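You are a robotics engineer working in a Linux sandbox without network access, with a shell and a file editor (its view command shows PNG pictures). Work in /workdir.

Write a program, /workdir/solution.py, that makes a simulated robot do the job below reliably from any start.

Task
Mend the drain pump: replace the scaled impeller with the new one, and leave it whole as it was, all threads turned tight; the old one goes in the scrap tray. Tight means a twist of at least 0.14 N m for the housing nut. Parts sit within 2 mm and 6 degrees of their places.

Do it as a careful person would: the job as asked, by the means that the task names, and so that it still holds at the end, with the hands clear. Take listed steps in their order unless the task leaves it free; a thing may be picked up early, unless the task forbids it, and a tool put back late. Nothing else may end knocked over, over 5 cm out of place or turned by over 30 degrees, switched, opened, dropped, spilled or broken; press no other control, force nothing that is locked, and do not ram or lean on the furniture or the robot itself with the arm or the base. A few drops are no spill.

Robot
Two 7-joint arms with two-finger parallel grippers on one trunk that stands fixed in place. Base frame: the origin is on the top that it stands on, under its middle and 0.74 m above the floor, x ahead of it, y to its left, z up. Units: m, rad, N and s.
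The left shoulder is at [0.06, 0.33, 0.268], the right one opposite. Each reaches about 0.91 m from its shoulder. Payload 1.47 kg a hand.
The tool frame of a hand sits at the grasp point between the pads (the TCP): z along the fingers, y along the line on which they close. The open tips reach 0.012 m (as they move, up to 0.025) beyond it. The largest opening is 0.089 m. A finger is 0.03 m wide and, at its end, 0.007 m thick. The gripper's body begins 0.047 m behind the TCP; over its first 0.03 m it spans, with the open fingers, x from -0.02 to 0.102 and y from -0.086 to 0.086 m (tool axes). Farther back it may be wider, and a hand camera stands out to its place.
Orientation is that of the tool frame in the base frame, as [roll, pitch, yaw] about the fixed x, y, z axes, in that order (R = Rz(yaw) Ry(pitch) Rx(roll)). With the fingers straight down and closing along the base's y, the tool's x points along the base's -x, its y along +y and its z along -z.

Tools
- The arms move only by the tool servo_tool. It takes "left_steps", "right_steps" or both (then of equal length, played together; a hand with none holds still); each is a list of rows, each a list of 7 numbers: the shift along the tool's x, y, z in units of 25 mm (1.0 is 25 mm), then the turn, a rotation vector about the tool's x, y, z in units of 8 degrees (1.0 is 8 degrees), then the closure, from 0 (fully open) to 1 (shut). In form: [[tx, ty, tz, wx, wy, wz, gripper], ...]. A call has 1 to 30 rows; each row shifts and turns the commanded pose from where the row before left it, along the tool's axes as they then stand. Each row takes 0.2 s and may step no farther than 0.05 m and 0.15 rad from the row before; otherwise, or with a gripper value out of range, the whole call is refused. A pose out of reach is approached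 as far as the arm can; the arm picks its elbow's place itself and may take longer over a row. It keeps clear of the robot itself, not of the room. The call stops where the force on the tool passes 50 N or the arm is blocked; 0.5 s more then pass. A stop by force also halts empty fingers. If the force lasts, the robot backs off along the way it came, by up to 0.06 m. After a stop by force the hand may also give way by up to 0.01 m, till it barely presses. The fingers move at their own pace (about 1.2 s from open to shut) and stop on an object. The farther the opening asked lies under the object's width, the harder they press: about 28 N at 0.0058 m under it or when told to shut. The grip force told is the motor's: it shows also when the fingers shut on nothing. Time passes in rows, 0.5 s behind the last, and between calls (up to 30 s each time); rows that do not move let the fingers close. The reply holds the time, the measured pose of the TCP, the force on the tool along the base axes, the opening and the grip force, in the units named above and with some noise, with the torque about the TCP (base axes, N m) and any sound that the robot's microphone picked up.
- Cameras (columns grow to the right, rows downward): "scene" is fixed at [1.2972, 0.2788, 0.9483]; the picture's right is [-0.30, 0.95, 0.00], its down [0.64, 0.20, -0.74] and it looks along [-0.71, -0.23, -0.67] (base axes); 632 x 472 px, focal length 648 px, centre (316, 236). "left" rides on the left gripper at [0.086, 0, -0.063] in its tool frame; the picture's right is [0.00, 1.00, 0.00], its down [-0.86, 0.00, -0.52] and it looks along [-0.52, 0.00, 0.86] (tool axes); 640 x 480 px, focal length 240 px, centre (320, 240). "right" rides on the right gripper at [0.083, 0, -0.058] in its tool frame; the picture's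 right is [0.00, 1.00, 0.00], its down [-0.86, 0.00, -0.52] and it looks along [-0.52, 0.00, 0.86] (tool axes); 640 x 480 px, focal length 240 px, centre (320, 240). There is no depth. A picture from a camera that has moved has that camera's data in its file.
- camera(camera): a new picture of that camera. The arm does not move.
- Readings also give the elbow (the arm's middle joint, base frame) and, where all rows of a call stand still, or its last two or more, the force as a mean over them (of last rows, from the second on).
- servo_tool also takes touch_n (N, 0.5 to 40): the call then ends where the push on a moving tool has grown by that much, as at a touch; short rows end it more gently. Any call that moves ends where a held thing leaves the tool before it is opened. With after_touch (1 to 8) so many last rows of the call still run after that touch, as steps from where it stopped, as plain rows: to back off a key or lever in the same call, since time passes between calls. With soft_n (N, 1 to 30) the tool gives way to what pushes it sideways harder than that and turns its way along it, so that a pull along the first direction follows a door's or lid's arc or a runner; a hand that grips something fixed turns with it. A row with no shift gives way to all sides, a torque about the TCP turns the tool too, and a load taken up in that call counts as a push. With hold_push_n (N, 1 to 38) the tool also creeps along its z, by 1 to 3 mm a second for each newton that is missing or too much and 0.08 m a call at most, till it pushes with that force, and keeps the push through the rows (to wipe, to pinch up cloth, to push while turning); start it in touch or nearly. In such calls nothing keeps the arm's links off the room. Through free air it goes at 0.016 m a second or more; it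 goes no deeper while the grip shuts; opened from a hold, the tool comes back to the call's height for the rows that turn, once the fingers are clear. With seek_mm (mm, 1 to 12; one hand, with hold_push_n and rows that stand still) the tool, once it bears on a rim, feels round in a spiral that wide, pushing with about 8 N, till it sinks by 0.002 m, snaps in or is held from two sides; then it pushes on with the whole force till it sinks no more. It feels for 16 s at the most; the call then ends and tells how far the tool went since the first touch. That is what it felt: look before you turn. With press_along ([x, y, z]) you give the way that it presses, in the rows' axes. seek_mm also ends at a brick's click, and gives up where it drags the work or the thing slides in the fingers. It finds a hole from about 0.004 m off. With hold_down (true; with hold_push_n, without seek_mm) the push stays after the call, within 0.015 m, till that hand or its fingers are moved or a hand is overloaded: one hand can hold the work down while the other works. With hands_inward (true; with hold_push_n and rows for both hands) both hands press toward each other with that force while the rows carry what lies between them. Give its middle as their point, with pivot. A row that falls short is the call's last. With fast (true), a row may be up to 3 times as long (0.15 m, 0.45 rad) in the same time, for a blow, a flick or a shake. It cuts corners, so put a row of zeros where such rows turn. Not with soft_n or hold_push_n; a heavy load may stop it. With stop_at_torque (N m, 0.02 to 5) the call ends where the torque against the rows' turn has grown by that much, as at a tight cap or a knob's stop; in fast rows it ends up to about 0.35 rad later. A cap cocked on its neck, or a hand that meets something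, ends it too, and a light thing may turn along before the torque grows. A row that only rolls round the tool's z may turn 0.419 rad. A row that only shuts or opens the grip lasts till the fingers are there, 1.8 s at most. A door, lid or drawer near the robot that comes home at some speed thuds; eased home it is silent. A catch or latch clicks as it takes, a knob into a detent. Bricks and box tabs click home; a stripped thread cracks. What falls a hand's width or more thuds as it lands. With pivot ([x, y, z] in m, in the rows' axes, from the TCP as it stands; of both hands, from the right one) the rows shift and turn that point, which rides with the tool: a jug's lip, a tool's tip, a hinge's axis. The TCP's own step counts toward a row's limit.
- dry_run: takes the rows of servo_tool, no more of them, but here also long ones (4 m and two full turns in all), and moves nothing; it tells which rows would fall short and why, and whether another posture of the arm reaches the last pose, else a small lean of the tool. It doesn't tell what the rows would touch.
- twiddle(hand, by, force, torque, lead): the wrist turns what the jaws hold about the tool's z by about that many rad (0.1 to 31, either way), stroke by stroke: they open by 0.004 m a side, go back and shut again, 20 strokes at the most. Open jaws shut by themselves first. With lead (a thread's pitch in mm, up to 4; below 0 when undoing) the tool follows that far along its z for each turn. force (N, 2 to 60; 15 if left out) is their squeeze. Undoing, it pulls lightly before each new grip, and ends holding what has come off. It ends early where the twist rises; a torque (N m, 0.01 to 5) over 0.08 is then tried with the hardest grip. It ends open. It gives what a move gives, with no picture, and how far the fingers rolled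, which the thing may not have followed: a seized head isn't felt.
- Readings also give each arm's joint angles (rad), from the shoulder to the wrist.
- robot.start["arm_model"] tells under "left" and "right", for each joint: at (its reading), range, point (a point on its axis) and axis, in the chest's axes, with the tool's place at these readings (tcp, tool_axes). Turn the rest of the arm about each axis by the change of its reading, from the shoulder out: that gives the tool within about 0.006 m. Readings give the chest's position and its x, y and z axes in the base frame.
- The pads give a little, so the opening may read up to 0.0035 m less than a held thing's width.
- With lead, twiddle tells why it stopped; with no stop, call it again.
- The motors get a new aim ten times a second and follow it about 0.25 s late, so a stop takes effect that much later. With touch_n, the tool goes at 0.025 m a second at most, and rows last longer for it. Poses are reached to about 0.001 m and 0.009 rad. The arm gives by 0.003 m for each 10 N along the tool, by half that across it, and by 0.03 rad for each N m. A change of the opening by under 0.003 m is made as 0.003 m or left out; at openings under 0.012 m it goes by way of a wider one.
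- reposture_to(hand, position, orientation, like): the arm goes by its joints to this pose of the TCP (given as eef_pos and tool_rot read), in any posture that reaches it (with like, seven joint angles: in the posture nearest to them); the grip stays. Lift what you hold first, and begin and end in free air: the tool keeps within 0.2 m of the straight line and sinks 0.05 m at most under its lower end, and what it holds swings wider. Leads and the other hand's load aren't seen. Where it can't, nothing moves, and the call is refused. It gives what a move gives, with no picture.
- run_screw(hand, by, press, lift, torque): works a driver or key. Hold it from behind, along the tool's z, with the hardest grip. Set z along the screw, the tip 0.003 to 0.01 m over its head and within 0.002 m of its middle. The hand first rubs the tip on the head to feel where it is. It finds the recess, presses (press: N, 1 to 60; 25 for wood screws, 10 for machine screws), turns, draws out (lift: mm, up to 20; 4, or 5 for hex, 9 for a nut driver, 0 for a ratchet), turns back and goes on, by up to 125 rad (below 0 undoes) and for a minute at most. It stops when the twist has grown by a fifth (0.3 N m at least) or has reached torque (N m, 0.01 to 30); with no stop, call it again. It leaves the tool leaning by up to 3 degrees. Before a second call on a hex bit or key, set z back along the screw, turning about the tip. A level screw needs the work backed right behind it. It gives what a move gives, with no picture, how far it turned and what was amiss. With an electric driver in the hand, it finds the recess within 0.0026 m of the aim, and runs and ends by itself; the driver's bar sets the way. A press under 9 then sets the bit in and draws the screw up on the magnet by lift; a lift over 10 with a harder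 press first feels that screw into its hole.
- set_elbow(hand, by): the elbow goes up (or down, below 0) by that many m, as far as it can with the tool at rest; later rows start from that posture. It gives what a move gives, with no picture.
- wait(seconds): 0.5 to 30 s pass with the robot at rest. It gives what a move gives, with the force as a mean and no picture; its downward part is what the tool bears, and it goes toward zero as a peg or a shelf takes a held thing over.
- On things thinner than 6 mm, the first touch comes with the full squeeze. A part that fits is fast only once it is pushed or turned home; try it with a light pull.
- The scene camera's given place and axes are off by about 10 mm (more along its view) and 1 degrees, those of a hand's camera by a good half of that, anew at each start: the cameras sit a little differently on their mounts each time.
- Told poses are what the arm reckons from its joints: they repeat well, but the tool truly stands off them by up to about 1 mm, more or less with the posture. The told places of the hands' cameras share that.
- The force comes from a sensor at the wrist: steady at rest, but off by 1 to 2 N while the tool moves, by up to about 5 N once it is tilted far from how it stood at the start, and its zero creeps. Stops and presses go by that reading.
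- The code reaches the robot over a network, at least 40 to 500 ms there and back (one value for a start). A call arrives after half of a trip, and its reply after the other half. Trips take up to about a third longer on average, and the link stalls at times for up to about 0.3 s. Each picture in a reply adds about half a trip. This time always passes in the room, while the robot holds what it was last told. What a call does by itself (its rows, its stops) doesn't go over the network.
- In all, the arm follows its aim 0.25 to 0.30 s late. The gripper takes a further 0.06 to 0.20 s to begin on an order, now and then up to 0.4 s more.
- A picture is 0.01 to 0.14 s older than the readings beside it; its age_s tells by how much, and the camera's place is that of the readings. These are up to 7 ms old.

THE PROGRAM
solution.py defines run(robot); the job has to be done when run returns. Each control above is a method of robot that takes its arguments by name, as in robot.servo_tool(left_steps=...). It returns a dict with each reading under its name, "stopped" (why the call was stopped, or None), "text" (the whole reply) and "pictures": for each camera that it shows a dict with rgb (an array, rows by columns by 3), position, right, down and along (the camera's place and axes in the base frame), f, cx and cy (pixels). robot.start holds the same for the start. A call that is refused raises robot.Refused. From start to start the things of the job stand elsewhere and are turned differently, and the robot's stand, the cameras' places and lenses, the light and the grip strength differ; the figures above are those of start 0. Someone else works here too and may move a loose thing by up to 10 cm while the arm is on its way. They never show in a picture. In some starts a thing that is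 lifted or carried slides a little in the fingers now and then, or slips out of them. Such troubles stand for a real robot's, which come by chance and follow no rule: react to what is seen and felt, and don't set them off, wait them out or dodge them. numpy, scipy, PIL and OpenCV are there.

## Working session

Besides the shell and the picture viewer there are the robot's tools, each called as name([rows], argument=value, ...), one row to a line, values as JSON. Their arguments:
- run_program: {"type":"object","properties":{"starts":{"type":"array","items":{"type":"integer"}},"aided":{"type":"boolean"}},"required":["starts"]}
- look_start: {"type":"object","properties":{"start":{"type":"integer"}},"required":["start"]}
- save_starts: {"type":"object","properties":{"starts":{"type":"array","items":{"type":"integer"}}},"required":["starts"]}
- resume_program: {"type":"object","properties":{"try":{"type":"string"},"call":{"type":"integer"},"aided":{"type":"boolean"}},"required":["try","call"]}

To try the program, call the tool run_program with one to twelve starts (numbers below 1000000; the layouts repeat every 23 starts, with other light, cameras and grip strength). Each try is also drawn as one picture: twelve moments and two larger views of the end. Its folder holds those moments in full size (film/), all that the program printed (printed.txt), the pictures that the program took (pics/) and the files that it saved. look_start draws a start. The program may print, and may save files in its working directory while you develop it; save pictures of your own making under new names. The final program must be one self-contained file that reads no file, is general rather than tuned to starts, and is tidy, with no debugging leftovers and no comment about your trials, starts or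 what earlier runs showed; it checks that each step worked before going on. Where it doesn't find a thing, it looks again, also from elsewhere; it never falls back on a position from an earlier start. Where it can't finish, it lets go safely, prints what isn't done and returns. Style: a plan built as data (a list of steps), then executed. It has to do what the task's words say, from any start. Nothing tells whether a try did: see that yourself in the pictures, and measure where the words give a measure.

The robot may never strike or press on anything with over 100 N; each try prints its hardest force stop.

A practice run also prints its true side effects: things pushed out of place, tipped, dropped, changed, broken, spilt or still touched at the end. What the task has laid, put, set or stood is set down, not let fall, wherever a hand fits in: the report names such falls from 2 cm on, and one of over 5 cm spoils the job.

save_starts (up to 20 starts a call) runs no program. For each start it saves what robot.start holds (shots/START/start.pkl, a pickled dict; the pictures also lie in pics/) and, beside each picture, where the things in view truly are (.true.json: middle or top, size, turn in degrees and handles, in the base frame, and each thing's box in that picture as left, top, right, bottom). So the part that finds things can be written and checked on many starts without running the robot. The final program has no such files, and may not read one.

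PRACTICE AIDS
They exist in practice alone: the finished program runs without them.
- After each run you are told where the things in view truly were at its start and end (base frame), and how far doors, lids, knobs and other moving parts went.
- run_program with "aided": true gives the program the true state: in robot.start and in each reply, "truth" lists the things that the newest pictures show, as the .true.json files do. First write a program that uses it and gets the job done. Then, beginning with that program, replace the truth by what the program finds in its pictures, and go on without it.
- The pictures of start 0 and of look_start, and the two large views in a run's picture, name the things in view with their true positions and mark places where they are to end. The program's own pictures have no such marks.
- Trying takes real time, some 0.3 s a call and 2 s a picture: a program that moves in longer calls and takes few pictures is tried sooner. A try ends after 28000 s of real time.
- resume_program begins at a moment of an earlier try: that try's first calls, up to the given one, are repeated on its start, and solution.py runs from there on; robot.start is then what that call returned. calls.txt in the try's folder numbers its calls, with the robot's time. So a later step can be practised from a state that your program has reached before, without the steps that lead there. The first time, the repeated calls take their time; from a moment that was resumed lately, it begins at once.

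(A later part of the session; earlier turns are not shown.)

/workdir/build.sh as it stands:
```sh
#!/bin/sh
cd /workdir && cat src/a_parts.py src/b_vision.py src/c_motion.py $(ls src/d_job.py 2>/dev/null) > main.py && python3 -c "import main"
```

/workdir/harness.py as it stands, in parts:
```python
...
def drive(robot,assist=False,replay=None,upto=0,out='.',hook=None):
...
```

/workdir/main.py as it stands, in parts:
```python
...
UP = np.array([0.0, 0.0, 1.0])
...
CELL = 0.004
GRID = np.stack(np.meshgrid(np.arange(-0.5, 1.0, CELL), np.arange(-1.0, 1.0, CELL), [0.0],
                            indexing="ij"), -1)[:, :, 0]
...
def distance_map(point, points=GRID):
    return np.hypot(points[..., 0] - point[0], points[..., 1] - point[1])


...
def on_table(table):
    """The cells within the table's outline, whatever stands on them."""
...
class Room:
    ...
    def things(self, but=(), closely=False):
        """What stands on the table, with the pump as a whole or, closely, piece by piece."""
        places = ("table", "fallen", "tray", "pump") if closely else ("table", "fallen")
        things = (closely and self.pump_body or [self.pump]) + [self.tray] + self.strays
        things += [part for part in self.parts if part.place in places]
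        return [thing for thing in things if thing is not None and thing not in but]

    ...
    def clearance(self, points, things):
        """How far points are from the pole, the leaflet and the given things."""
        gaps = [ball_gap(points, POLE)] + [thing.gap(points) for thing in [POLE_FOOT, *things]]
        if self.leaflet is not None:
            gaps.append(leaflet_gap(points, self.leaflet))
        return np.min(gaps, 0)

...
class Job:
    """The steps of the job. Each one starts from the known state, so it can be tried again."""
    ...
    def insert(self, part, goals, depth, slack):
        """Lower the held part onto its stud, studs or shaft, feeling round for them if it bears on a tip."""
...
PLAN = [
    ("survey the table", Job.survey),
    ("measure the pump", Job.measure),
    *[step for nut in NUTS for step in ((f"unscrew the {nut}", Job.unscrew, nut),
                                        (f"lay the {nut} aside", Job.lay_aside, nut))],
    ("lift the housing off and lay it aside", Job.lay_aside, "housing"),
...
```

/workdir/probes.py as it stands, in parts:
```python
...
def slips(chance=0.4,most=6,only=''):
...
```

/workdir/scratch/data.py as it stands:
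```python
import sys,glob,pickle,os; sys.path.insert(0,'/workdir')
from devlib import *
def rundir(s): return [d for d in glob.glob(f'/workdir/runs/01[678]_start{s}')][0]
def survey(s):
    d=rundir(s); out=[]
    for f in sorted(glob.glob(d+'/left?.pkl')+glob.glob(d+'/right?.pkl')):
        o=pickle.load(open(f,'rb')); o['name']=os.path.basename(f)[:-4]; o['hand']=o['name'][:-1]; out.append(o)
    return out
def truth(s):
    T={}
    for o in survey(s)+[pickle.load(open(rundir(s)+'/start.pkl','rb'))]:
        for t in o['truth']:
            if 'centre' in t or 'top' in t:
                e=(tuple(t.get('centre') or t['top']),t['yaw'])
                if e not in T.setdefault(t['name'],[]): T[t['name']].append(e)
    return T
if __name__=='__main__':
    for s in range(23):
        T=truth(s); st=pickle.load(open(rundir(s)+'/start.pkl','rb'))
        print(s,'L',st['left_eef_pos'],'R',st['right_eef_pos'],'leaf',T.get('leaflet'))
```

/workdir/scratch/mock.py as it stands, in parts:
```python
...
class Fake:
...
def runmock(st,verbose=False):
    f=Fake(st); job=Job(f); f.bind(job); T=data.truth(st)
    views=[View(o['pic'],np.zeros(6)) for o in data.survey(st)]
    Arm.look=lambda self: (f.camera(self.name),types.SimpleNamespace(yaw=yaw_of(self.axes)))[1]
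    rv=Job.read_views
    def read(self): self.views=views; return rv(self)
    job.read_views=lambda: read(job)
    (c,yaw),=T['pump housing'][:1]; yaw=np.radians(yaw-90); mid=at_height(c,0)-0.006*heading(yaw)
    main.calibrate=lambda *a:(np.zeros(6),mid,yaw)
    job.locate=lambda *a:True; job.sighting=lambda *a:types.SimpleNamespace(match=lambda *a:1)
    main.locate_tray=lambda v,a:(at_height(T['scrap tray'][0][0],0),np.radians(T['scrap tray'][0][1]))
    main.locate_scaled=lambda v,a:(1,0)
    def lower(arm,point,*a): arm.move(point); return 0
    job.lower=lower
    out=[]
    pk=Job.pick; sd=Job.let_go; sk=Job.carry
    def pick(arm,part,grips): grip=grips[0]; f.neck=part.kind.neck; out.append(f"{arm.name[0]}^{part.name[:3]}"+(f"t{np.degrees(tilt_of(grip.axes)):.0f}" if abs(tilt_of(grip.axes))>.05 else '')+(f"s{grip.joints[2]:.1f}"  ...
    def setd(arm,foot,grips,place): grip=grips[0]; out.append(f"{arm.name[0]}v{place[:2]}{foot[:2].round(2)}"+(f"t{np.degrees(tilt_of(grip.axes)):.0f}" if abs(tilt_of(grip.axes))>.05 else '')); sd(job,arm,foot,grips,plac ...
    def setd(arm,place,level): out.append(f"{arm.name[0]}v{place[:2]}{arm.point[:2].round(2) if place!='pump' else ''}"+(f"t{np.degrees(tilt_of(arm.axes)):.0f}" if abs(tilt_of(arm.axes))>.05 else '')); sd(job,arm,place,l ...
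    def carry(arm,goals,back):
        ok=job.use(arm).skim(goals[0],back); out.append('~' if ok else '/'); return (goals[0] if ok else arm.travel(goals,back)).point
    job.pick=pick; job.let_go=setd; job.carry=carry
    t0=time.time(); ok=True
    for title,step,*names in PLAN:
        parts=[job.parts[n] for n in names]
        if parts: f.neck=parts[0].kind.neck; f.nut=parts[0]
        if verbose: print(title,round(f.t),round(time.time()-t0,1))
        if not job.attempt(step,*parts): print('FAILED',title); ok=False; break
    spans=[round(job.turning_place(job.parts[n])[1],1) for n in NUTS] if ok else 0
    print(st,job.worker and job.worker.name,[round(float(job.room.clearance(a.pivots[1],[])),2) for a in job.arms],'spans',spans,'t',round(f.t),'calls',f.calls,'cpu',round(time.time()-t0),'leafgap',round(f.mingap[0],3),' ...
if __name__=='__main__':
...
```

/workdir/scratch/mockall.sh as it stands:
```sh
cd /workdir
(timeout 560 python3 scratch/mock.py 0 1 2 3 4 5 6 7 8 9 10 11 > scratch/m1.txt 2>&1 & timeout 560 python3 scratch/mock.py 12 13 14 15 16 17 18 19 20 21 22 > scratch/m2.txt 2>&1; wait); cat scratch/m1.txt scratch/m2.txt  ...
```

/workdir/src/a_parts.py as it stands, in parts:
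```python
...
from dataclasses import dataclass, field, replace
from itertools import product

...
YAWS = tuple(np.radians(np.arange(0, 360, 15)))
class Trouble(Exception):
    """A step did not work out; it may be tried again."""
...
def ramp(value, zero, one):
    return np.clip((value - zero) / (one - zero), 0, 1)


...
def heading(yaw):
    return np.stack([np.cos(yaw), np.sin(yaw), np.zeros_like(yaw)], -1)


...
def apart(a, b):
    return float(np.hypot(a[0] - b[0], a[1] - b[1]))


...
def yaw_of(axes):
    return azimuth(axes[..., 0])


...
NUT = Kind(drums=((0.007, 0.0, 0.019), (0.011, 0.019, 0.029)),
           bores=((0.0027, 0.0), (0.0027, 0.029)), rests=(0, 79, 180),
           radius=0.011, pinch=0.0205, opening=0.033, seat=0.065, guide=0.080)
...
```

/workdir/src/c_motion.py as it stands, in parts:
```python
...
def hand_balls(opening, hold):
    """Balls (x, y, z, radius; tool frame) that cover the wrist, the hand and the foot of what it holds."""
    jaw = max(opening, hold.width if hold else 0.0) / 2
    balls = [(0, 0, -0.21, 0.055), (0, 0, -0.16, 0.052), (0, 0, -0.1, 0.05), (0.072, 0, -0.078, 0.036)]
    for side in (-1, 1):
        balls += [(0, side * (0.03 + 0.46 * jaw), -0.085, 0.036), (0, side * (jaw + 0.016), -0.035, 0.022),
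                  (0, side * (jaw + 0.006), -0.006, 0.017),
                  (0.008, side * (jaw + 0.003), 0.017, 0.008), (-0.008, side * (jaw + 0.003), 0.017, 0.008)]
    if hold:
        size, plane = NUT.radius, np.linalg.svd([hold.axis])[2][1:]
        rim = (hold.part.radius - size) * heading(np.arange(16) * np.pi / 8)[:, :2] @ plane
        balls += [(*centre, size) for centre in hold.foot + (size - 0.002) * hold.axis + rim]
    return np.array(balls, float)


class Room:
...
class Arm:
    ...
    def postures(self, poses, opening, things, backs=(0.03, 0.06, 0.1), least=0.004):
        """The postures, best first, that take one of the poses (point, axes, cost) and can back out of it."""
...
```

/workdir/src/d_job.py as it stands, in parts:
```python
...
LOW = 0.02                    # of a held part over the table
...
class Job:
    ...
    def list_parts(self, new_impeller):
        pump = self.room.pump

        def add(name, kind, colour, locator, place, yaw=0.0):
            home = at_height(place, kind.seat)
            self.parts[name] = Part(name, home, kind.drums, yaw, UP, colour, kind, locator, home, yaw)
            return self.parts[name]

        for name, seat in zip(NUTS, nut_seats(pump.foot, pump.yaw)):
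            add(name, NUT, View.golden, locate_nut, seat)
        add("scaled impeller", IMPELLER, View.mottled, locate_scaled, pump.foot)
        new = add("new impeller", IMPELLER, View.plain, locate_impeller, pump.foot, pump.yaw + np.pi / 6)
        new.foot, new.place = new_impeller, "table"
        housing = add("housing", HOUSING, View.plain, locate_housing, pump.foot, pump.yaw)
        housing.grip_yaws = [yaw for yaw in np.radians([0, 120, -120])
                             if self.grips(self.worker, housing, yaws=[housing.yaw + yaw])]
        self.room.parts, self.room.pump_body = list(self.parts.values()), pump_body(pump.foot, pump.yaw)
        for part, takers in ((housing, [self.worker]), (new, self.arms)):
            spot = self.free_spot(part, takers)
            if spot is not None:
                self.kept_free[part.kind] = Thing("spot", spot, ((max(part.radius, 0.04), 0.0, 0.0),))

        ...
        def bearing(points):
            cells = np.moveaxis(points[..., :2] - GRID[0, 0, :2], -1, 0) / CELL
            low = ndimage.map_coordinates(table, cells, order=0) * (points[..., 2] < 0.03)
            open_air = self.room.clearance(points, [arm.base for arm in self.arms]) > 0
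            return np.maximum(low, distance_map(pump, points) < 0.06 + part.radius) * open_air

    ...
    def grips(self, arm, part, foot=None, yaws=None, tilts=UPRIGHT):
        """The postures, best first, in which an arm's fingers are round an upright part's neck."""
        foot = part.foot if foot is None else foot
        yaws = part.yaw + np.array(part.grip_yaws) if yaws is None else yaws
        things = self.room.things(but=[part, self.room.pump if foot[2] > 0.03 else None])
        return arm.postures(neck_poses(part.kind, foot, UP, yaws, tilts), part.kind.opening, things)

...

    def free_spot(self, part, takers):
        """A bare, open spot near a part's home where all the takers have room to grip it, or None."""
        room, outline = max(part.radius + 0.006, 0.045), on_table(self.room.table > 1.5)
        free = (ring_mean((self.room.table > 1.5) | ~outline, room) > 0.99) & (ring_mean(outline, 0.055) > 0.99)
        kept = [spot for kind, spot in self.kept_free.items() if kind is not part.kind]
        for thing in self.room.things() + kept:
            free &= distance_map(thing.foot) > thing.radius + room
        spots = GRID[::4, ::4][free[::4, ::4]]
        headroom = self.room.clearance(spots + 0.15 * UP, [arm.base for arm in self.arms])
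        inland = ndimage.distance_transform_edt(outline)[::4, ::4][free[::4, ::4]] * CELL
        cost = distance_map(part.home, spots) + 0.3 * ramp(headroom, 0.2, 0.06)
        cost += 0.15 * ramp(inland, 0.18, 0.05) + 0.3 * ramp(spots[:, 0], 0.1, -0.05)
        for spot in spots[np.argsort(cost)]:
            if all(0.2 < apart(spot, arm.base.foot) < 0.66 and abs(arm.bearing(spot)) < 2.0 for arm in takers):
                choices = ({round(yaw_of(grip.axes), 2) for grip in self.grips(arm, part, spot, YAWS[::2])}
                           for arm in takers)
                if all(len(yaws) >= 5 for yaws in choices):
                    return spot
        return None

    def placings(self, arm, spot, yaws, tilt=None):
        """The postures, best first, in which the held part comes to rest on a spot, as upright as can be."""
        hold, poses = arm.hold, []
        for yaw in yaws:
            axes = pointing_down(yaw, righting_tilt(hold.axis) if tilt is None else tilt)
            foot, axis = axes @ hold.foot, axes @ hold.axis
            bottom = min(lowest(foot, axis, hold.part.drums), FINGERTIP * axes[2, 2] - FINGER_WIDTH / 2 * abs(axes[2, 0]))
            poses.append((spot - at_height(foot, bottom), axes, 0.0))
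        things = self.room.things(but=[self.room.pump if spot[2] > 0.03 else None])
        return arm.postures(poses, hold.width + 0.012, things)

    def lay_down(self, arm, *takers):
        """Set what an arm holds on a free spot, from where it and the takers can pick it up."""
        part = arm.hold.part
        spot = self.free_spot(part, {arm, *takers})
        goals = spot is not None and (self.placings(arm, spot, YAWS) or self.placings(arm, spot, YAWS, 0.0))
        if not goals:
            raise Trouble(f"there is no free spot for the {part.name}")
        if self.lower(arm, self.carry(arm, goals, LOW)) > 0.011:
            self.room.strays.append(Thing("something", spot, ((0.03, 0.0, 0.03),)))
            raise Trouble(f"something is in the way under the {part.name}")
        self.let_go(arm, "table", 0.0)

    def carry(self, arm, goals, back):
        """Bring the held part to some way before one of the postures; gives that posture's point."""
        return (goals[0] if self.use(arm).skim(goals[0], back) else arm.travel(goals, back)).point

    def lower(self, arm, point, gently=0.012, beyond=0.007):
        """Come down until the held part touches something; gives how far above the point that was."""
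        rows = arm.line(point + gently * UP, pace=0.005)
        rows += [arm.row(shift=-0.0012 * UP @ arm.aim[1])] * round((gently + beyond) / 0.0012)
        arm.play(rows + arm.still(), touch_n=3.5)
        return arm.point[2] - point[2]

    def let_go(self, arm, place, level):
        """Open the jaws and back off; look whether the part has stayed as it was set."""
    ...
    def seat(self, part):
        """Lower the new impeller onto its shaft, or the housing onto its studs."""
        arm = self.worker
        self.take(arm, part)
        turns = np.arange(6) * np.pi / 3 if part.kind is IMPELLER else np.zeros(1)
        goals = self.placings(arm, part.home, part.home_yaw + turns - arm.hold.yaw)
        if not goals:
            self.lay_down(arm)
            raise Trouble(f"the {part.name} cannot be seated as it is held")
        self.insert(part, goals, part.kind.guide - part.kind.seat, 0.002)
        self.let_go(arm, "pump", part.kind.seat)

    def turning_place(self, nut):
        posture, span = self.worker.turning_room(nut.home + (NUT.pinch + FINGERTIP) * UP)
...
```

```bash
cd /workdir; cat > scratch/v3.py <<'E'
import sys; sys.path.insert(0,'/workdir/scratch')
import mock, main, io, contextlib
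from main import *
T=[]
for st in (4,3,9,14):
    keep={}
    i0=Job.__init__
    def i1(s,r): i0(s,r); keep['j']=s
    Job.__init__=i1; mock.PLAN=main.PLAN[:8]
    with contextlib.redirect_stdout(io.StringIO()): mock.runmock(st)
    Job.__init__=i0; j=keep['j']; im=np.zeros(GRID.shape[:2]+(3,),np.uint8); im[j.room.table>0]=(50,40,30); im[j.room.table>1.5]=(110,80,60)
    im[j.room.clearance(GRID+0.005*UP,j.room.things()+[a.base for a in j.arms])<0]=(200,200,200)
    for s in j.kept_free.values(): im[np.abs(distance_map(s.foot)-s.radius)<0.003]=(0,255,0)
    for r in (0.2,0.66): im[np.abs(distance_map(j.worker.base.foot)-r)<0.002]=(255,255,0)
    T.append(cv2.resize(im[80:280,110:390],None,fx=2,fy=2,interpolation=cv2.INTER_NEAREST))
cv2.imwrite('scratch/c.png',np.vstack([np.hstack(T[:2]),np.hstack(T[2:])])[:,:,::-1])
E
python3 scratch/v3.py
```

```text
(no output)
```

View /workdir/scratch/c.png

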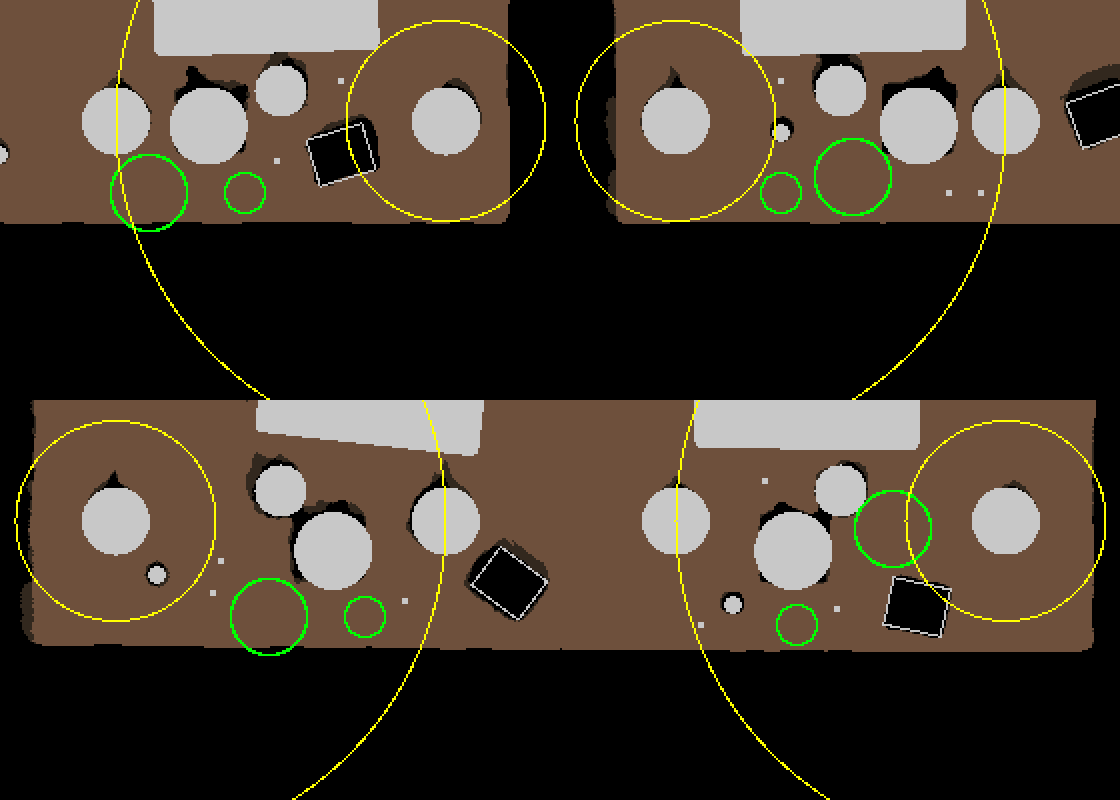

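```bash
cd /workdir; cat > scratch/ed.py <<'E'
def edit(path,*pairs):
    path='/workdir/'+path; s=open(path).read()
    for p in pairs:
        if len(p)==2:
            assert p[0] in s,p[0]; s=s.replace(*p)
        else:
            i=s.index(p[0]); j=s.index(p[1],i); s=s[:i]+p[2]+s[j:]
    open(path,'w').write(s)
E
python3 - <<'E'
import sys; sys.path.insert(0,'/workdir/scratch')
from ed import edit
edit('src/d_job.py',("    def free_spot(","    def placings(",'''    def free_spot(self, part, takers):
        """A bare, open spot near a part's home where all the takers have room to grip it, or None."""
        outline = on_table(self.room.table > 1.5)
        inland, space = (ndimage.distance_transform_edt(mask) * CELL
                         for mask in (outline, (self.room.table > 1.5) | ~outline))
        for thing in self.room.things():
            space = np.minimum(space, distance_map(thing.foot) - thing.radius)
        needed = max(part.radius + 0.006, 0.033)
        cost = distance_map(part.home) + 0.1 * ramp(space, needed + 0.012, needed) + 0.3 * ramp(GRID[..., 0], 0.1, -0.05)
        cost += 0.15 * ramp(inland, 0.18, 0.05) + 0.2 * ramp(inland, 0.06, 0.04)
        for kind, kept in self.kept_free.items():
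            cost += 2.0 * (kind is not part.kind) * (distance_map(kept.foot) < kept.radius + needed)
        free = (space > needed) & (inland > 0.04) & (np.indices(space.shape) % 3 == 0).all(0)
        headroom = self.room.clearance(GRID[free] + 0.15 * UP, [arm.base for arm in self.arms])
        for spot in GRID[free][np.argsort(cost[free] + 0.3 * ramp(headroom, 0.2, 0.06))]:
            if all(0.2 < apart(spot, arm.base.foot) < 0.66 and abs(arm.bearing(spot)) < 2.0 for arm in takers):
                choices = ({round(yaw_of(grip.axes), 2) for grip in self.grips(arm, part, spot, YAWS[::2])}
                           for arm in takers)
                if all(len(yaws) >= 5 for yaws in choices):
                    return spot
        return None

'''),('''        self.let_go(arm, "pump", part.kind.seat)
''','''        self.let_go(arm, "pump", part.kind.seat)
        self.kept_free.pop(part.kind, None)
'''))
E
./build.sh; sh scratch/mockall.sh 100 >/dev/null; cat scratch/m1.txt scratch/m2.txt | sed -E 's/\[ *(-?[0-9.]+) +(-?[0-9.]+) *\]//g; s/calls [0-9]+ //; s/leafgap/lg/; s/spans.*cpu [0-9]+//; s/\[.*\]//' | cut -c1-200 | awk '{ if ($1 ~ /^(3|4|5|8|9|12|14|15)$/ || $1 !~ /^[0-9]/) print; else print $1,$4 }' | tr '\n' '|' | sed 's/|\([0-9]* [lr]\)/\n\1/g'; python3 scratch/v3.py
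```

```text
0 0.014|1 0.077|2 0.032
3 right   lg 0.079 / rvta ~ rvta ~ rvta r^hou ~ rvta r^sca ~ rvta l^sca / lvtrt-10 l^new ~ lvta r^new ~ rvpu r^hou ~ rvpu r^firs-1.0 / r^sec ~ r^thi ~|  there is no free spot for the housing|  there is no free spot for the housing|  there is no free spot for the housing|  there is no free spot for the housing|  there is no free spot for the housing|  there is no free spot for the housing|  there is no free spot for the housing|  there is no free spot for the housing|FAILED lift the housing off and lay it aside
4 left   lg 0.073 ~ lvta ~ lvta ~ lvta l^hou
5 right   lg 0.02 / rvta ~ rvta ~ rvta r^hou ~ rvta r^sca ~ rvta l^sca / lvtrt-10 l^newt-10 / lvtat-10 r^new ~ rvpu r^hou ~ rvpu r^firs-1.0 / r^sec ~ r^thi ~|6 0.041|7 0.013
8 right   lg 0.022 ~ rvta ~ rvta ~ rvta r^hou ~ rvta r^sca ~ rvtr l^newt-10s-1.0 / lvtat-10 r^new ~ rvpu r^hou ~ rvpu r^fir ~ r^sec ~ r^thi /
9 right   lg 0.096 ~ rvta ~ rvta / rvta r^hou ~ rvta l^sca / lvtrt-10 l^newt-10 / lvtat-10 r^new ~ rvpu r^hou ~ rvpu r^fir ~ r^sec ~ r^this-1.0 /|10 0.019|11 0.099
12 left   lg 0.097 ~ lvta ~ lvta / lvta l^hou ~ lvta l^sca / lvtrt-10 l^new ~ lvpu l^hou ~ lvpu l^fir ~ l^sec ~ l^thi ~|13 0.017
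14 left   lg 0.125 ~ lvta ~ lvta ~ lvta l^hou / lvta l^sca ~ lvtr l^new ~ lvpu l^hous-1.0 / lvpu l^fir ~ l^sec ~ l^thi ~
15 left   lg 0.017 ~ lvta ~ lvta ~ lvta l^hou ~ lvta l^sca ~ lvta r^sca / rvtrt-10 r^new ~ rvta l^new ~ lvpu l^hou ~ lvpu l^fir ~ l^sec ~ l^thi ~|16 0.078|17 0.107|18 0.105|19 0.131|20 0.125|21 0.013|22 0.008|
```

View /workdir/scratch/c.png

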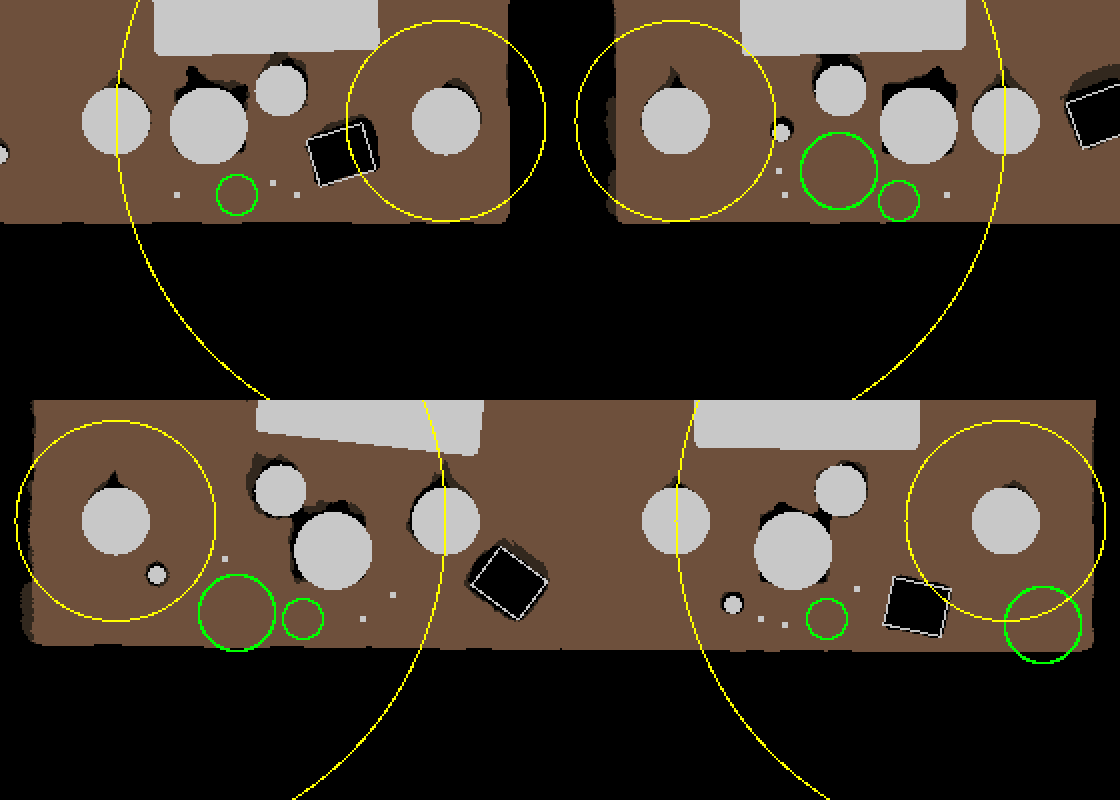

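```bash
cd /workdir; python3 - <<'E'
import sys; sys.path.insert(0,'/workdir/scratch')
from ed import edit
edit('src/c_motion.py',("    if hold:\n        size, plane","    return np.array(balls, float)",'''    if hold:
        size, plane = NUT.radius, np.linalg.svd([hold.axis])[2][1:]
        radius = max(hold.part.drums[0][0] if hold.exact else hold.part.radius, size)
        rim = (radius - size) * heading(np.arange(16) * np.pi / 8)[:, :2] @ plane
        outlet = (hold.part.radius - size) * heading(-hold.yaw)
        balls += [(*centre, size) for centre in hold.foot + (size - 0.002) * hold.axis + np.vstack([rim, outlet])]
'''))
edit('src/d_job.py',('''    def free_spot(self, part, takers):
        """A bare, open spot near a part's home where all the takers have room to grip it, or None."""''','''    def free_spots(self, part, takers):
        """Bare spots, the open ones near a part's home first, where all the takers have room to grip it."""'''),
("needed = max(part.radius + 0.006, 0.033)","needed = max(part.drums[0][0] + 0.008, 0.033)"),
('''                    return spot
        return None
''','''                    yield spot
'''),
('''            spot = self.free_spot(part, takers)
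            if spot is not None:
''','''            for spot in islice(self.free_spots(part, takers), 1):
'''),
('''        things = self.room.things(but=[self.room.pump if spot[2] > 0.03 else None])
        return arm.postures(poses, hold''','''        things = self.room.things(but=[self.room.pump]) if spot[2] > 0.03 else self.room.things() + self.room.pump_body
        return arm.postures(poses, hold'''),
("        spot = self.free_spot(part, {arm, *takers})","        if self.lower(arm, self.carry(arm, goals, LOW))",'''        for tilt, spot in product((None, 0.0), islice(self.free_spots(part, {arm, *takers}), 12)):
            goals = self.placings(arm, spot, YAWS, tilt)
            if goals:
                break
        else:
            raise Trouble(f"there is no free spot for the {part.name}")
'''))
edit('src/a_parts.py',('import product','import islice, product'))
edit('scratch/mock.py',("'t',round(f.t)","len(job.parts['housing'].grip_yaws),'t',round(f.t)"))
E
./build.sh; sh scratch/mockall.sh 100 >/dev/null; cat scratch/m1.txt scratch/m2.txt | uniq | sed -E 's/\[ *(-?[0-9.]+) +(-?[0-9.]+) *\]//g; s/calls [0-9]+ //; s/leafgap/lg/; s/\[.*\]//' | cut -c1-200 | awk '{ if ($1 ~ /^(4|14)$/ || $1 !~ /^[0-9]/) print; else print $1,"yaws",$3,"cpu",$7,$9 }' | tr '\n' '|'; python3 scratch/v3.py
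```

```text
0 yaws 3 cpu 15 0.032|1 yaws 2 cpu 15 0.077|2 yaws 3 cpu 14 0.032|3 yaws 3 cpu 16 0.079|4 left  3 t 972 cpu 16 lg 0.048 ~ lvta ~ lvta / lvta l^hou ~ lvta l^sca / lvtr r^new / rvta l^new ~ lvpu l^hou ~ lvpu l^fir / l^sec ~ l^this-1.0 /|5 yaws 3 cpu 17 0.02|6 yaws 3 cpu 15 0.041|7 yaws 3 cpu 14 0.013|8 yaws 3 cpu 14 0.029|9 yaws 3 cpu 13 0.096|10 yaws 3 cpu 11 0.019|11 yaws 3 cpu 11 0.099|12 yaws 3 cpu 13 0.097|13 yaws 3 cpu 13 0.017|14 left  3 t 819 cpu 15 lg 0.104 ~ lvta ~ lvta ~ lvta l^hou ~ lvta l^sca ~ lvtr l^new ~ lvpu l^hou ~ lvpu l^fir ~ l^sec ~ l^thi ~|15 yaws 3 cpu 16 0.017|16 yaws 3 cpu 14 0.078|17 yaws 3 cpu 13 0.107|18 yaws 3 cpu 14 0.105|19 yaws 3 cpu 13 0.131|20 yaws 2 cpu 13 0.125|21 yaws 3 cpu 13 0.013|22 yaws 3 cpu 12 0.008|
```

View /workdir/scratch/c.png

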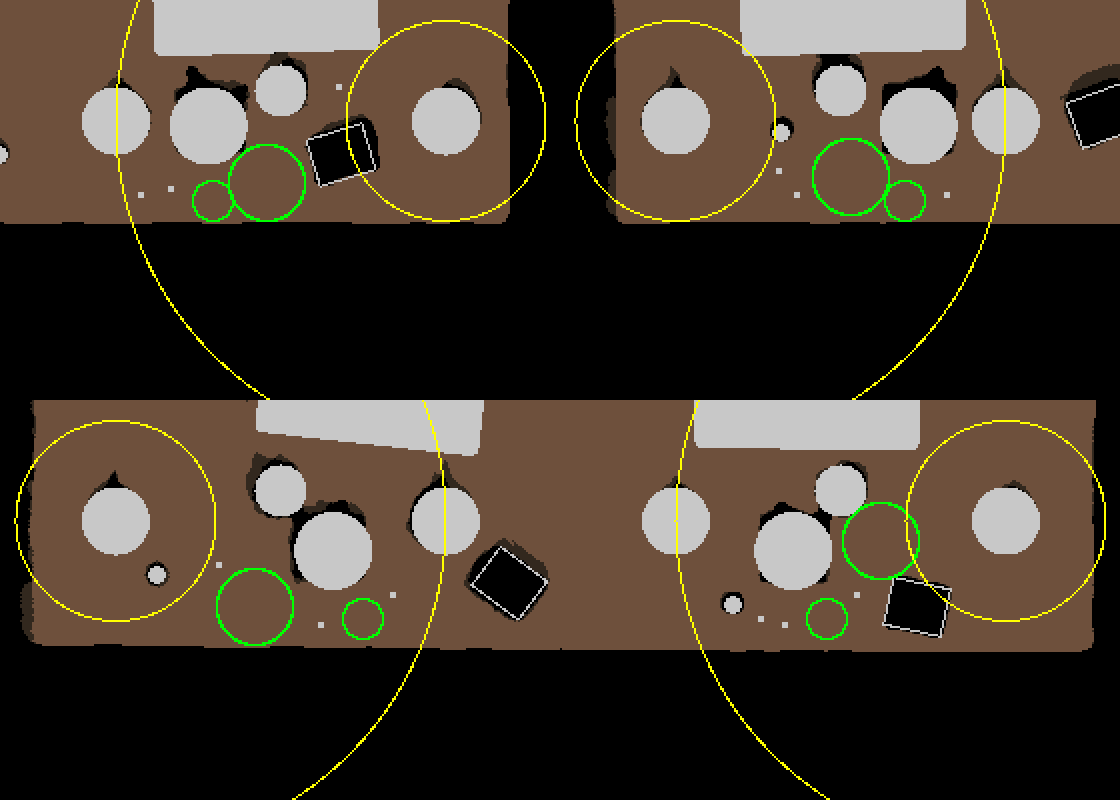

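```bash
cd /workdir; cat > solution.py <<'E'
import os; os.environ['OMP_NUM_THREADS']='1'
import sys; sys.path.insert(0,'/workdir')
import harness, probes
def run(robot): harness.drive(robot,hook=probes.slips(0.45,4))
E
rm -rf runs/0[01]*/pics runs/0[01]*/film; df -h /workdir | tail -1
```

```text
/dev/vda        252G  3.5G   78G   5% /
```

run_program(starts=[115,116,118,119,123,131], aided=true)

```text
start 115: the program ran to its end; ended at 1286 s after 608 calls; force stops 0; side effects: dp old was dropped, not set down; picture: runs/024_start115/film.png
truly, at the start (base frame, m): new impeller middle [0.275, -0.155, 0.013], turned -63.0 degrees; pump housing middle [0.375, 0.056, 0.085], turned 45.0 degrees; housing nut middle [0.335, 0.096, 0.08], turned 45.0 degrees; housing nut middle [0.356, 0.011, 0.08], turned 45.0 degrees; housing nut middle [0.42, 0.075, 0.08], turned 45.0 degrees; scrap tray top [0.505, 0.244, 0.004], turned 84.0 degrees; leaflet middle [0.242, 0.262, 0.133], turned 45.0 degrees; scrap tray middle [0.505, 0.244, 0.013], turned 84.0 degrees
truly, at the end (base frame, m): pump housing middle [0.375, 0.057, 0.085], turned 45.0 degrees; housing nut middle [0.335, 0.096, 0.08], turned 159.0 degrees; housing nut middle [0.356, 0.011, 0.08], turned -88.0 degrees; housing nut middle [0.42, 0.075, 0.08], turned -91.0 degrees; scaled impeller middle [0.506, 0.243, 0.017], turned 64.0 degrees; scrap tray top [0.505, 0.244, 0.004], turned 84.0 degrees
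[184 t433 lift the housing off and lay it aside]   ~DROP housing [-59, -48, 95]
[185 t438 lift the housing off and lay it aside]   the housing slipped out of the fingers
[195 t454 lift the housing off and lay it aside]   ~found housing fallen lean 1 true 0 at [-93, -114, 26] err [-0.4, 1.6, 1.1]
[213 t489 lift the housing off and lay it aside]   ~found housing table lean 0 true 0 at [-126, -101, 25] err [-0.8, 0.7, 0.0]
[234 t522 put the scaled impeller in the scrap tray]   ~DROP scaled impeller [113, 177, 100]
[235 t528 put the scaled impeller in the scrap tray]   the scaled impeller slipped out of the fingers
[245 t543 put the scaled impeller in the scrap tray]   ~found scaled impeller fallen lean 0 true 0 at [118, 179, 17] err [-0.8, 1.4, 0.0]
[264 t583 put the scaled impeller in the scrap tray]   ~found scaled impeller table lean 0 true 0 at [124, 55, 13] err [-2.3, 0.2, 0.0]
[608 t1286 take the hands away] The pump is mended.
end t 1285.7 calls 608 cpu 28

start 116: the program ran to its end; ended at 1357 s after 643 calls; force stops 0; side effects: none; picture: runs/024_start116/film.png
truly, at the start (base frame, m): new impeller middle [0.167, -0.082, 0.013], turned -46.0 degrees; pump housing middle [0.176, 0.205, 0.085], turned 90.0 degrees; housing nut middle [0.119, 0.205, 0.08], turned 90.0 degrees; housing nut middle [0.194, 0.16, 0.08], turned 90.0 degrees; housing nut middle [0.194, 0.25, 0.08], turned 90.0 degrees; scrap tray middle [0.141, 0.539, 0.013], turned 128.0 degrees
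truly, at the end (base frame, m): pump housing middle [0.176, 0.205, 0.085], turned 90.0 degrees; housing nut middle [0.119, 0.205, 0.08], turned -62.0 degrees; housing nut middle [0.194, 0.16, 0.08], turned 64.0 degrees; housing nut middle [0.194, 0.25, 0.08], turned -41.0 degrees; scaled impeller middle [0.138, 0.536, 0.017], turned 105.0 degrees; scrap tray top [0.141, 0.539, 0.004], turned 128.0 degrees
[202 t406 lay the second nut aside]   ~DROP second nut [80, 6, 94]
[203 t411 lay the second nut aside]   the second nut slipped out of the fingers
[214 t430 lay the second nut aside]   ~found second nut fallen lean 79 true 79 at [76, 44, 10] err [-2.1, 2.3, -0.1]
[236 t478 lay the second nut aside]   ~found second nut table lean 0 true 0 at [147, -40, 14] err [-1.0, 0.6, -0.5]
[345 t705 set the new impeller on the shaft]   ~DROP new impeller [-2, -207, 36]
[346 t710 set the new impeller on the shaft]   the new impeller slipped out of the fingers
[356 t727 set the new impeller on the shaft]   ~found new impeller table lean 0 true 0 at [-10, -204, 13] err [-0.8, 1.5, 0.0]
[379 t766 set the housing on the studs]   ~DROP housing [68, -115, 81]
[380 t770 set the housing on the studs]   the housing slipped out of the fingers
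[390 t788 set the housing on the studs]   ~found housing fallen lean 6 true 6 at [66, -122, 31] err [-0.8, 1.7, -0.0]
[398 t802 set the housing on the studs]   ~DROP housing [86, -144, 104]
[399 t806 set the housing on the studs]   the housing slipped out of the fingers
[409 t823 set the housing on the studs]   ~found housing table lean 0 true 0 at [93, -147, 25] err [-1.3, 1.2, 0.0]
[643 t1357 take the hands away] The pump is mended.
end t 1356.7 calls 643 cpu 32

start 118: the program ran to its end; ended at 1837 s after 884 calls; force stops 0; side effects: none; picture: runs/024_start118/film.png
truly, at the start (base frame, m): new impeller middle [0.083, -0.114, 0.013], turned -89.0 degrees; pump housing middle [0.076, 0.155, 0.085], turned 90.0 degrees; housing nut middle [0.019, 0.155, 0.08], turned 90.0 degrees; housing nut middle [0.094, 0.11, 0.08], turned 90.0 degrees; housing nut middle [0.094, 0.2, 0.08], turned 90.0 degrees; scaled impeller middle [0.07, 0.155, 0.073], turned 90.0 degrees
truly, at the end (base frame, m): new impeller middle [0.07, 0.155, 0.073], turned -30.0 degrees; pump housing middle [0.076, 0.155, 0.085], turned 90.0 degrees; housing nut middle [0.019, 0.155, 0.08], turned -71.0 degrees; housing nut middle [0.094, 0.11, 0.08], turned 86.0 degrees; housing nut middle [0.094, 0.2, 0.08], turned -24.0 degrees; scaled impeller middle [0.049, 0.524, 0.017], turned -179.0 degrees; scrap tray top [0.049, 0.522, 0.004], turned 110.0 degrees
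[98 t216 lay the first nut aside]   ~DROP first nut [-52, 0, 207]
[99 t221 lay the first nut aside]   the first nut slipped out of the fingers
[109 t240 lay the first nut aside]   ~found first nut fallen lean 1 true 0 at [-50, 0, 87] err [0.1, -1.0, 1.3]
[128 t283 lay the first nut aside]   ~found first nut table lean 0 true 0 at [138, 58, 15] err [-0.5, -1.0, -0.5]
[335 t687 lay the third nut aside]   ~DROP third nut [73, -143, 60]
[336 t693 lay the third nut aside]   the third nut slipped out of the fingers
[346 t714 lay the third nut aside]   ~found third nut fallen lean 79 true 79 at [57, -166, 10] err [-0.4, -0.6, -0.1]
[367 t757 lay the third nut aside]   ~found third nut fallen lean 79 true 90 at [125, -286, 10] err [-0.4, -1.4, -1.1]
[390 t807 lay the third nut aside]   ~found third nut fallen lean 79 true 78 at [123, -289, 10] err [-0.0, -1.1, -0.1]
[399 t822 lay the third nut aside]   ~DROP third nut [217, -375, 102]
[400 t826 lay the third nut aside]   the third nut slipped out of the fingers
[412 t852 lay the third nut aside]   ~found third nut fallen lean 79 true 79 at [69, -372, 10] err [-0.2, -0.5, -0.1]
[433 t894 lay the third nut aside]   ~found third nut fallen lean 79 true 90 at [123, -275, 10] err [-0.4, -1.6, -1.1]
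[455 t941 lay the third nut aside]   ~found third nut table lean 0 true 0 at [141, -281, 14] err [-1.1, -0.9, -0.5]
[546 t1119 set the new impeller on the shaft]   ~DROP new impeller [40, -4, 84]
[547 t1125 set the new impeller on the shaft]   the new impeller slipped out of the fingers
[557 t1144 set the new impeller on the shaft]   ~found new impeller fallen lean 1 true 0 at [54, -10, 75] err [-0.5, -0.3, 2.1]
[575 t1182 set the new impeller on the shaft]   ~found new impeller table lean 0 true 0 at [138, -15, 13] err [-0.1, -0.9, 0.0]
[884 t1837 take the hands away] The pump is mended.
end t 1836.6 calls 884 cpu 56

start 119: the program ran to its end; ended at 1002 s after 455 calls; force stops 0; side effects: none; picture: runs/024_start119/film.png
truly, at the start (base frame, m): new impeller middle [0.125, -0.571, 0.013], turned -20.0 degrees; pump housing middle [0.076, -0.145, 0.085], turned 90.0 degrees; housing nut middle [0.019, -0.145, 0.08], turned 90.0 degrees; housing nut middle [0.094, -0.19, 0.08], turned 90.0 degrees; housing nut middle [0.094, -0.1, 0.08], turned 90.0 degrees; scaled impeller middle [0.07, -0.145, 0.073], turned 90.0 degrees; scrap tray top [0.128, 0.12, 0.004], turned 107.0 degrees
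truly, at the end (base frame, m): new impeller middle [0.125, -0.571, 0.013], turned -20.0 degrees; pump housing middle [0.182, -0.033, 0.025], turned -15.0 degrees; housing nut middle [0.196, -0.22, 0.015], turned 63.0 degrees; housing nut middle [-0.009, 0.116, 0.015], turned 104.0 degrees; housing nut middle [0.208, -0.281, 0.015], turned 96.0 degrees; scaled impeller middle [0.14, 0.143, 0.018], turned 175.0 degrees; scrap tray top [0.115, 0.124, 0.004], turned 104.0 degrees
 the scaled impeller in the scrap tray]   ~DROP scaled impeller [60, 256, 99]
[300 t684 put the scaled impeller in the scrap tray]   the scaled impeller slipped out of the fingers
[310 t701 put the scaled impeller in the scrap tray]   ~found scaled impeller fallen lean 0 true 0 at [61, 251, 17] err [0.9, 1.0, 0.0]
[329 t748 put the scaled impeller in the scrap tray]   ~found scaled impeller table lean 0 true 0 at [139, -3, 13] err [1.0, -0.0, 0.0]
[340 t764 put the scaled impeller in the scrap tray]   ~DROP scaled impeller [61, 255, 84]
[341 t769 put the scaled impeller in the scrap tray]   the scaled impeller slipped out of the fingers
[351 t789 put the scaled impeller in the scrap tray]   ~found scaled impeller fallen lean 136 true 136 at [86, 287, 19] err [1.1, 0.7, 0.6]
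[355 t798 put the scaled impeller in the scrap tray]   the fingers met something on their way to the scaled impeller
[366 t817 put the scaled impeller in the scrap tray]   ~found scaled impeller fallen lean 136 true 136 at [82, 287, 19] err [1.3, 0.6, 0.6]
[370 t827 put the scaled impeller in the scrap tray]   the fingers met something on their way to the scaled impeller
[382 t847 put the scaled impeller in the scrap tray]   ~found scaled impeller fallen lean 136 true 136 at [78, 289, 19] err [0.4, 0.6, 0.6]
[391 t868 put the scaled impeller in the scrap tray]   the fingers met something on their way to the scaled impeller
[407 t901 put the scaled impeller in the scrap tray]   ~found scaled impeller fallen lean 136 true 136 at [77, 289, 19] err [0.3, 0.5, 0.6]
[411 t910 put the scaled impeller in the scrap tray]   the fingers met something on their way to the scaled impeller
[422 t929 put the scaled impeller in the scrap tray]   ~found scaled impeller fallen lean 136 true 136 at [73, 288, 19] err [0.8, 0.7, 0.6]
[426 t942 put the scaled impeller in the scrap tray]   the fingers met something on their way to the scaled impeller
[440 t966 put the scaled impeller in the scrap tray]   ~found scaled impeller fallen lean 136 true 136 at [69, 287, 19] err [1.5, 0.7, 0.6]
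[449 t989 put the scaled impeller in the scrap tray]   the fingers met something on their way to the scaled impeller
[454 t1002 put the scaled impeller in the scrap tray] Not done: put the scaled impeller in the scrap tray; set the new impeller on the shaft; set the housing on the studs; screw the first nut on tight; screw the second nut on tight; screw the third nut on tight; take the hands away
end t 1001.6 calls 454 cpu 43

start 123: the program ran to its end; ended at 1218 s after 621 calls; force stops 0; side effects: none; picture: runs/024_start123/film.png
truly, at the start (base frame, m): new impeller middle [0.013, 0.495, 0.013], turned -70.0 degrees; pump housing middle [0.124, 0.145, 0.085], turned -90.0 degrees; housing nut middle [0.181, 0.145, 0.08], turned -90.0 degrees; housing nut middle [0.106, 0.19, 0.08], turned -90.0 degrees; housing nut middle [0.106, 0.1, 0.08], turned -90.0 degrees; leaflet middle [0.489, 0.16, 0.133], turned -84.0 degrees; scrap tray middle [0.202, -0.112, 0.013], turned -85.0 degrees
truly, at the end (base frame, m): new impeller middle [0.013, 0.495, 0.013], turned -70.0 degrees; pump housing middle [0.124, 0.145, 0.085], turned -90.0 degrees; housing nut middle [0.27, 0.284, 0.015], turned 104.0 degrees; housing nut middle [0.305, -0.185, 0.015], turned 105.0 degrees; scrap tray top [0.202, -0.112, 0.004], turned -85.0 degrees
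3, 0.01 ]), 78)
[425 t854 lay the third nut aside]   ~not at [-0.066  0.472  0.028] true (array([0.08 , 0.253, 0.01 ]), 78)
[435 t874 lay the third nut aside]   ~not at [0.078 0.249 0.012] true (array([0.08 , 0.253, 0.01 ]), 78)
[443 t892 lay the third nut aside]   ~not at [-0.066  0.161  0.012] true (array([0.08 , 0.253, 0.01 ]), 78)
[449 t902 lay the third nut aside]   ~not at [0.094 0.256 0.028] true (array([0.08 , 0.253, 0.01 ]), 78)
[453 t911 lay the third nut aside]   ~not at [-0.068  0.071  0.028] true (array([0.08 , 0.253, 0.01 ]), 78)
[471 t948 lay the third nut aside]   ~not at [ 0.486 -0.066  0.012] true (array([ 0.305, -0.185,  0.015]), 0)
[490 t984 lay the third nut aside]   ~not at [-0.061 -0.08   0.028] true (array([0.08 , 0.253, 0.01 ]), 78)
[499 t1000 lay the third nut aside]   ~not at [0.603 0.51  0.028] true (array([0.27 , 0.284, 0.015]), 0)
[517 t1032 lay the third nut aside]   ~not at [-0.057  0.724  0.028] true (array([0.08 , 0.253, 0.01 ]), 78)
[535 t1066 lay the third nut aside]   ~not at [0.607 0.571 0.028] true (array([0.27 , 0.284, 0.015]), 0)
[543 t1077 lay the third nut aside]   ~not at [0.625 0.517 0.028] true (array([0.27 , 0.284, 0.015]), 0)
[555 t1099 lay the third nut aside]   ~not at [ 0.096 -0.451  0.028] true (array([ 0.305, -0.185,  0.015]), 0)
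[558 t1104 lay the third nut aside]   ~not at [ 0.63  -0.03   0.028] true (array([ 0.305, -0.185,  0.015]), 0)
[567 t1121 lay the third nut aside]   ~not at [-0.061  0.674  0.028] true (array([0.08 , 0.253, 0.01 ]), 78)
[576 t1138 lay the third nut aside]   ~not at [ 0.195 -0.453  0.012] true (array([ 0.305, -0.185,  0.015]), 0)
[587 t1157 lay the third nut aside]   ~not at [0.621 0.611 0.028] true (array([0.27 , 0.284, 0.015]), 0)
[596 t1171 lay the third nut aside]   ~not at [ 0.627 -0.183  0.028] true (array([ 0.305, -0.185,  0.015]), 0)
[610 t1197 lay the third nut aside]   ~not at [ 0.171 -0.451  0.028] true (array([ 0.305, -0.185,  0.015]), 0)
[616 t1208 lay the third nut aside]   ~not at [ 0.63  -0.363  0.028] true (array([ 0.305, -0.185,  0.015]), 0)
[616 t1208 lay the third nut aside]   the third nut cannot be found
[621 t1218 lay the third nut aside] Not done: lay the third nut aside; lift the housing off and lay it aside; put the scaled impeller in the scrap tray; set the new impeller on the shaft; set the housing on the studs; screw the first nut on tight; screw the second nut on tight; screw the third nut on tight; take the hands away
end t 1217.7 calls 621 cpu 106

start 131: the program ran to its end; ended at 1334 s after 630 calls; force stops 0; side effects: none; picture: runs/024_start131/film.png
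truly, at the start (base frame, m): new impeller middle [0.276, -0.368, 0.013], turned -143.0 degrees; pump housing middle [0.176, -0.145, 0.085], turned 90.0 degrees; housing nut middle [0.119, -0.145, 0.08], turned 90.0 degrees; housing nut middle [0.194, -0.19, 0.08], turned 90.0 degrees; housing nut middle [0.194, -0.1, 0.08], turned 90.0 degrees; scaled impeller middle [0.17, -0.145, 0.073], turned 90.0 degrees; scrap tray top [0.054, 0.143, 0.004], turned 101.0 degrees
truly, at the end (base frame, m): pump housing middle [0.176, -0.146, 0.085], turned 90.0 degrees; housing nut middle [0.119, -0.145, 0.08], turned 137.0 degrees; housing nut middle [0.194, -0.19, 0.08], turned 6.0 degrees; housing nut middle [0.194, -0.1, 0.08], turned -84.0 degrees; scaled impeller middle [0.055, 0.138, 0.017], turned 135.0 degrees; scrap tray top [0.054, 0.142, 0.004], turned 101.0 degrees
[86 t177 lay the first nut aside]   ~DROP first nut [-13, 99, 54]
[87 t183 lay the first nut aside]   the first nut slipped out of the fingers
[97 t203 lay the first nut aside]   ~found first nut table lean 0 true 0 at [-12, 98, 14] err [0.2, -1.4, -0.5]
[126 t262 lay the first nut aside]   the first nut is not between the fingers
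[136 t280 lay the first nut aside]   ~found first nut fallen lean 79 true 78 at [63, 160, 10] err [-0.2, -1.0, -0.1]
[159 t329 lay the first nut aside]   ~found first nut table lean 0 true 0 at [50, 261, 15] err [0.2, -0.4, -0.5]
[203 t432 lay the second nut aside]   ~DROP second nut [33, 45, 93]
[204 t436 lay the second nut aside]   the second nut slipped out of the fingers
[214 t451 lay the second nut aside]   ~found second nut fallen lean 79 true 90 at [24, 123, 10] err [-0.6, 0.4, -1.1]
[236 t493 lay the second nut aside]   ~found second nut fallen lean 79 true 78 at [132, 41, 10] err [0.6, -0.8, -0.1]
[257 t532 lay the second nut aside]   ~found second nut fallen lean 79 true 78 at [147, 28, 10] err [0.2, 0.6, -0.1]
[266 t546 lay the second nut aside]   ~DROP second nut [175, 87, 138]
[267 t552 lay the second nut aside]   the second nut slipped out of the fingers
[277 t573 lay the second nut aside]   ~found second nut fallen lean 180 true None at [143, -9, 14] err None
[285 t594 lay the second nut aside]   the second nut slipped out of the fingers
[296 t614 lay the second nut aside]   ~found second nut fallen lean 79 true 78 at [95, -37, 10] err [-0.7, -1.1, -0.1]
[319 t662 lay the second nut aside]   ~found second nut table lean 0 true 0 at [146, 45, 14] err [-0.2, -1.3, -0.5]
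[377 t791 lift the housing off and lay it aside]   ~DROP housing [14, 26, 98]
[378 t795 lift the housing off and lay it aside]   the housing slipped out of the fingers
[388 t812 lift the housing off and lay it aside]   ~found housing fallen lean 52 true 53 at [37, 72, 65] err [0.0, 1.7, 2.1]
[407 t848 lift the housing off and lay it aside]   ~found housing table lean 0 true 0 at [85, 154, 25] err [-0.5, -1.1, 0.0]
[629 t1334 take the hands away] The pump is mended.
end t 1333.8 calls 629 cpu 57
```

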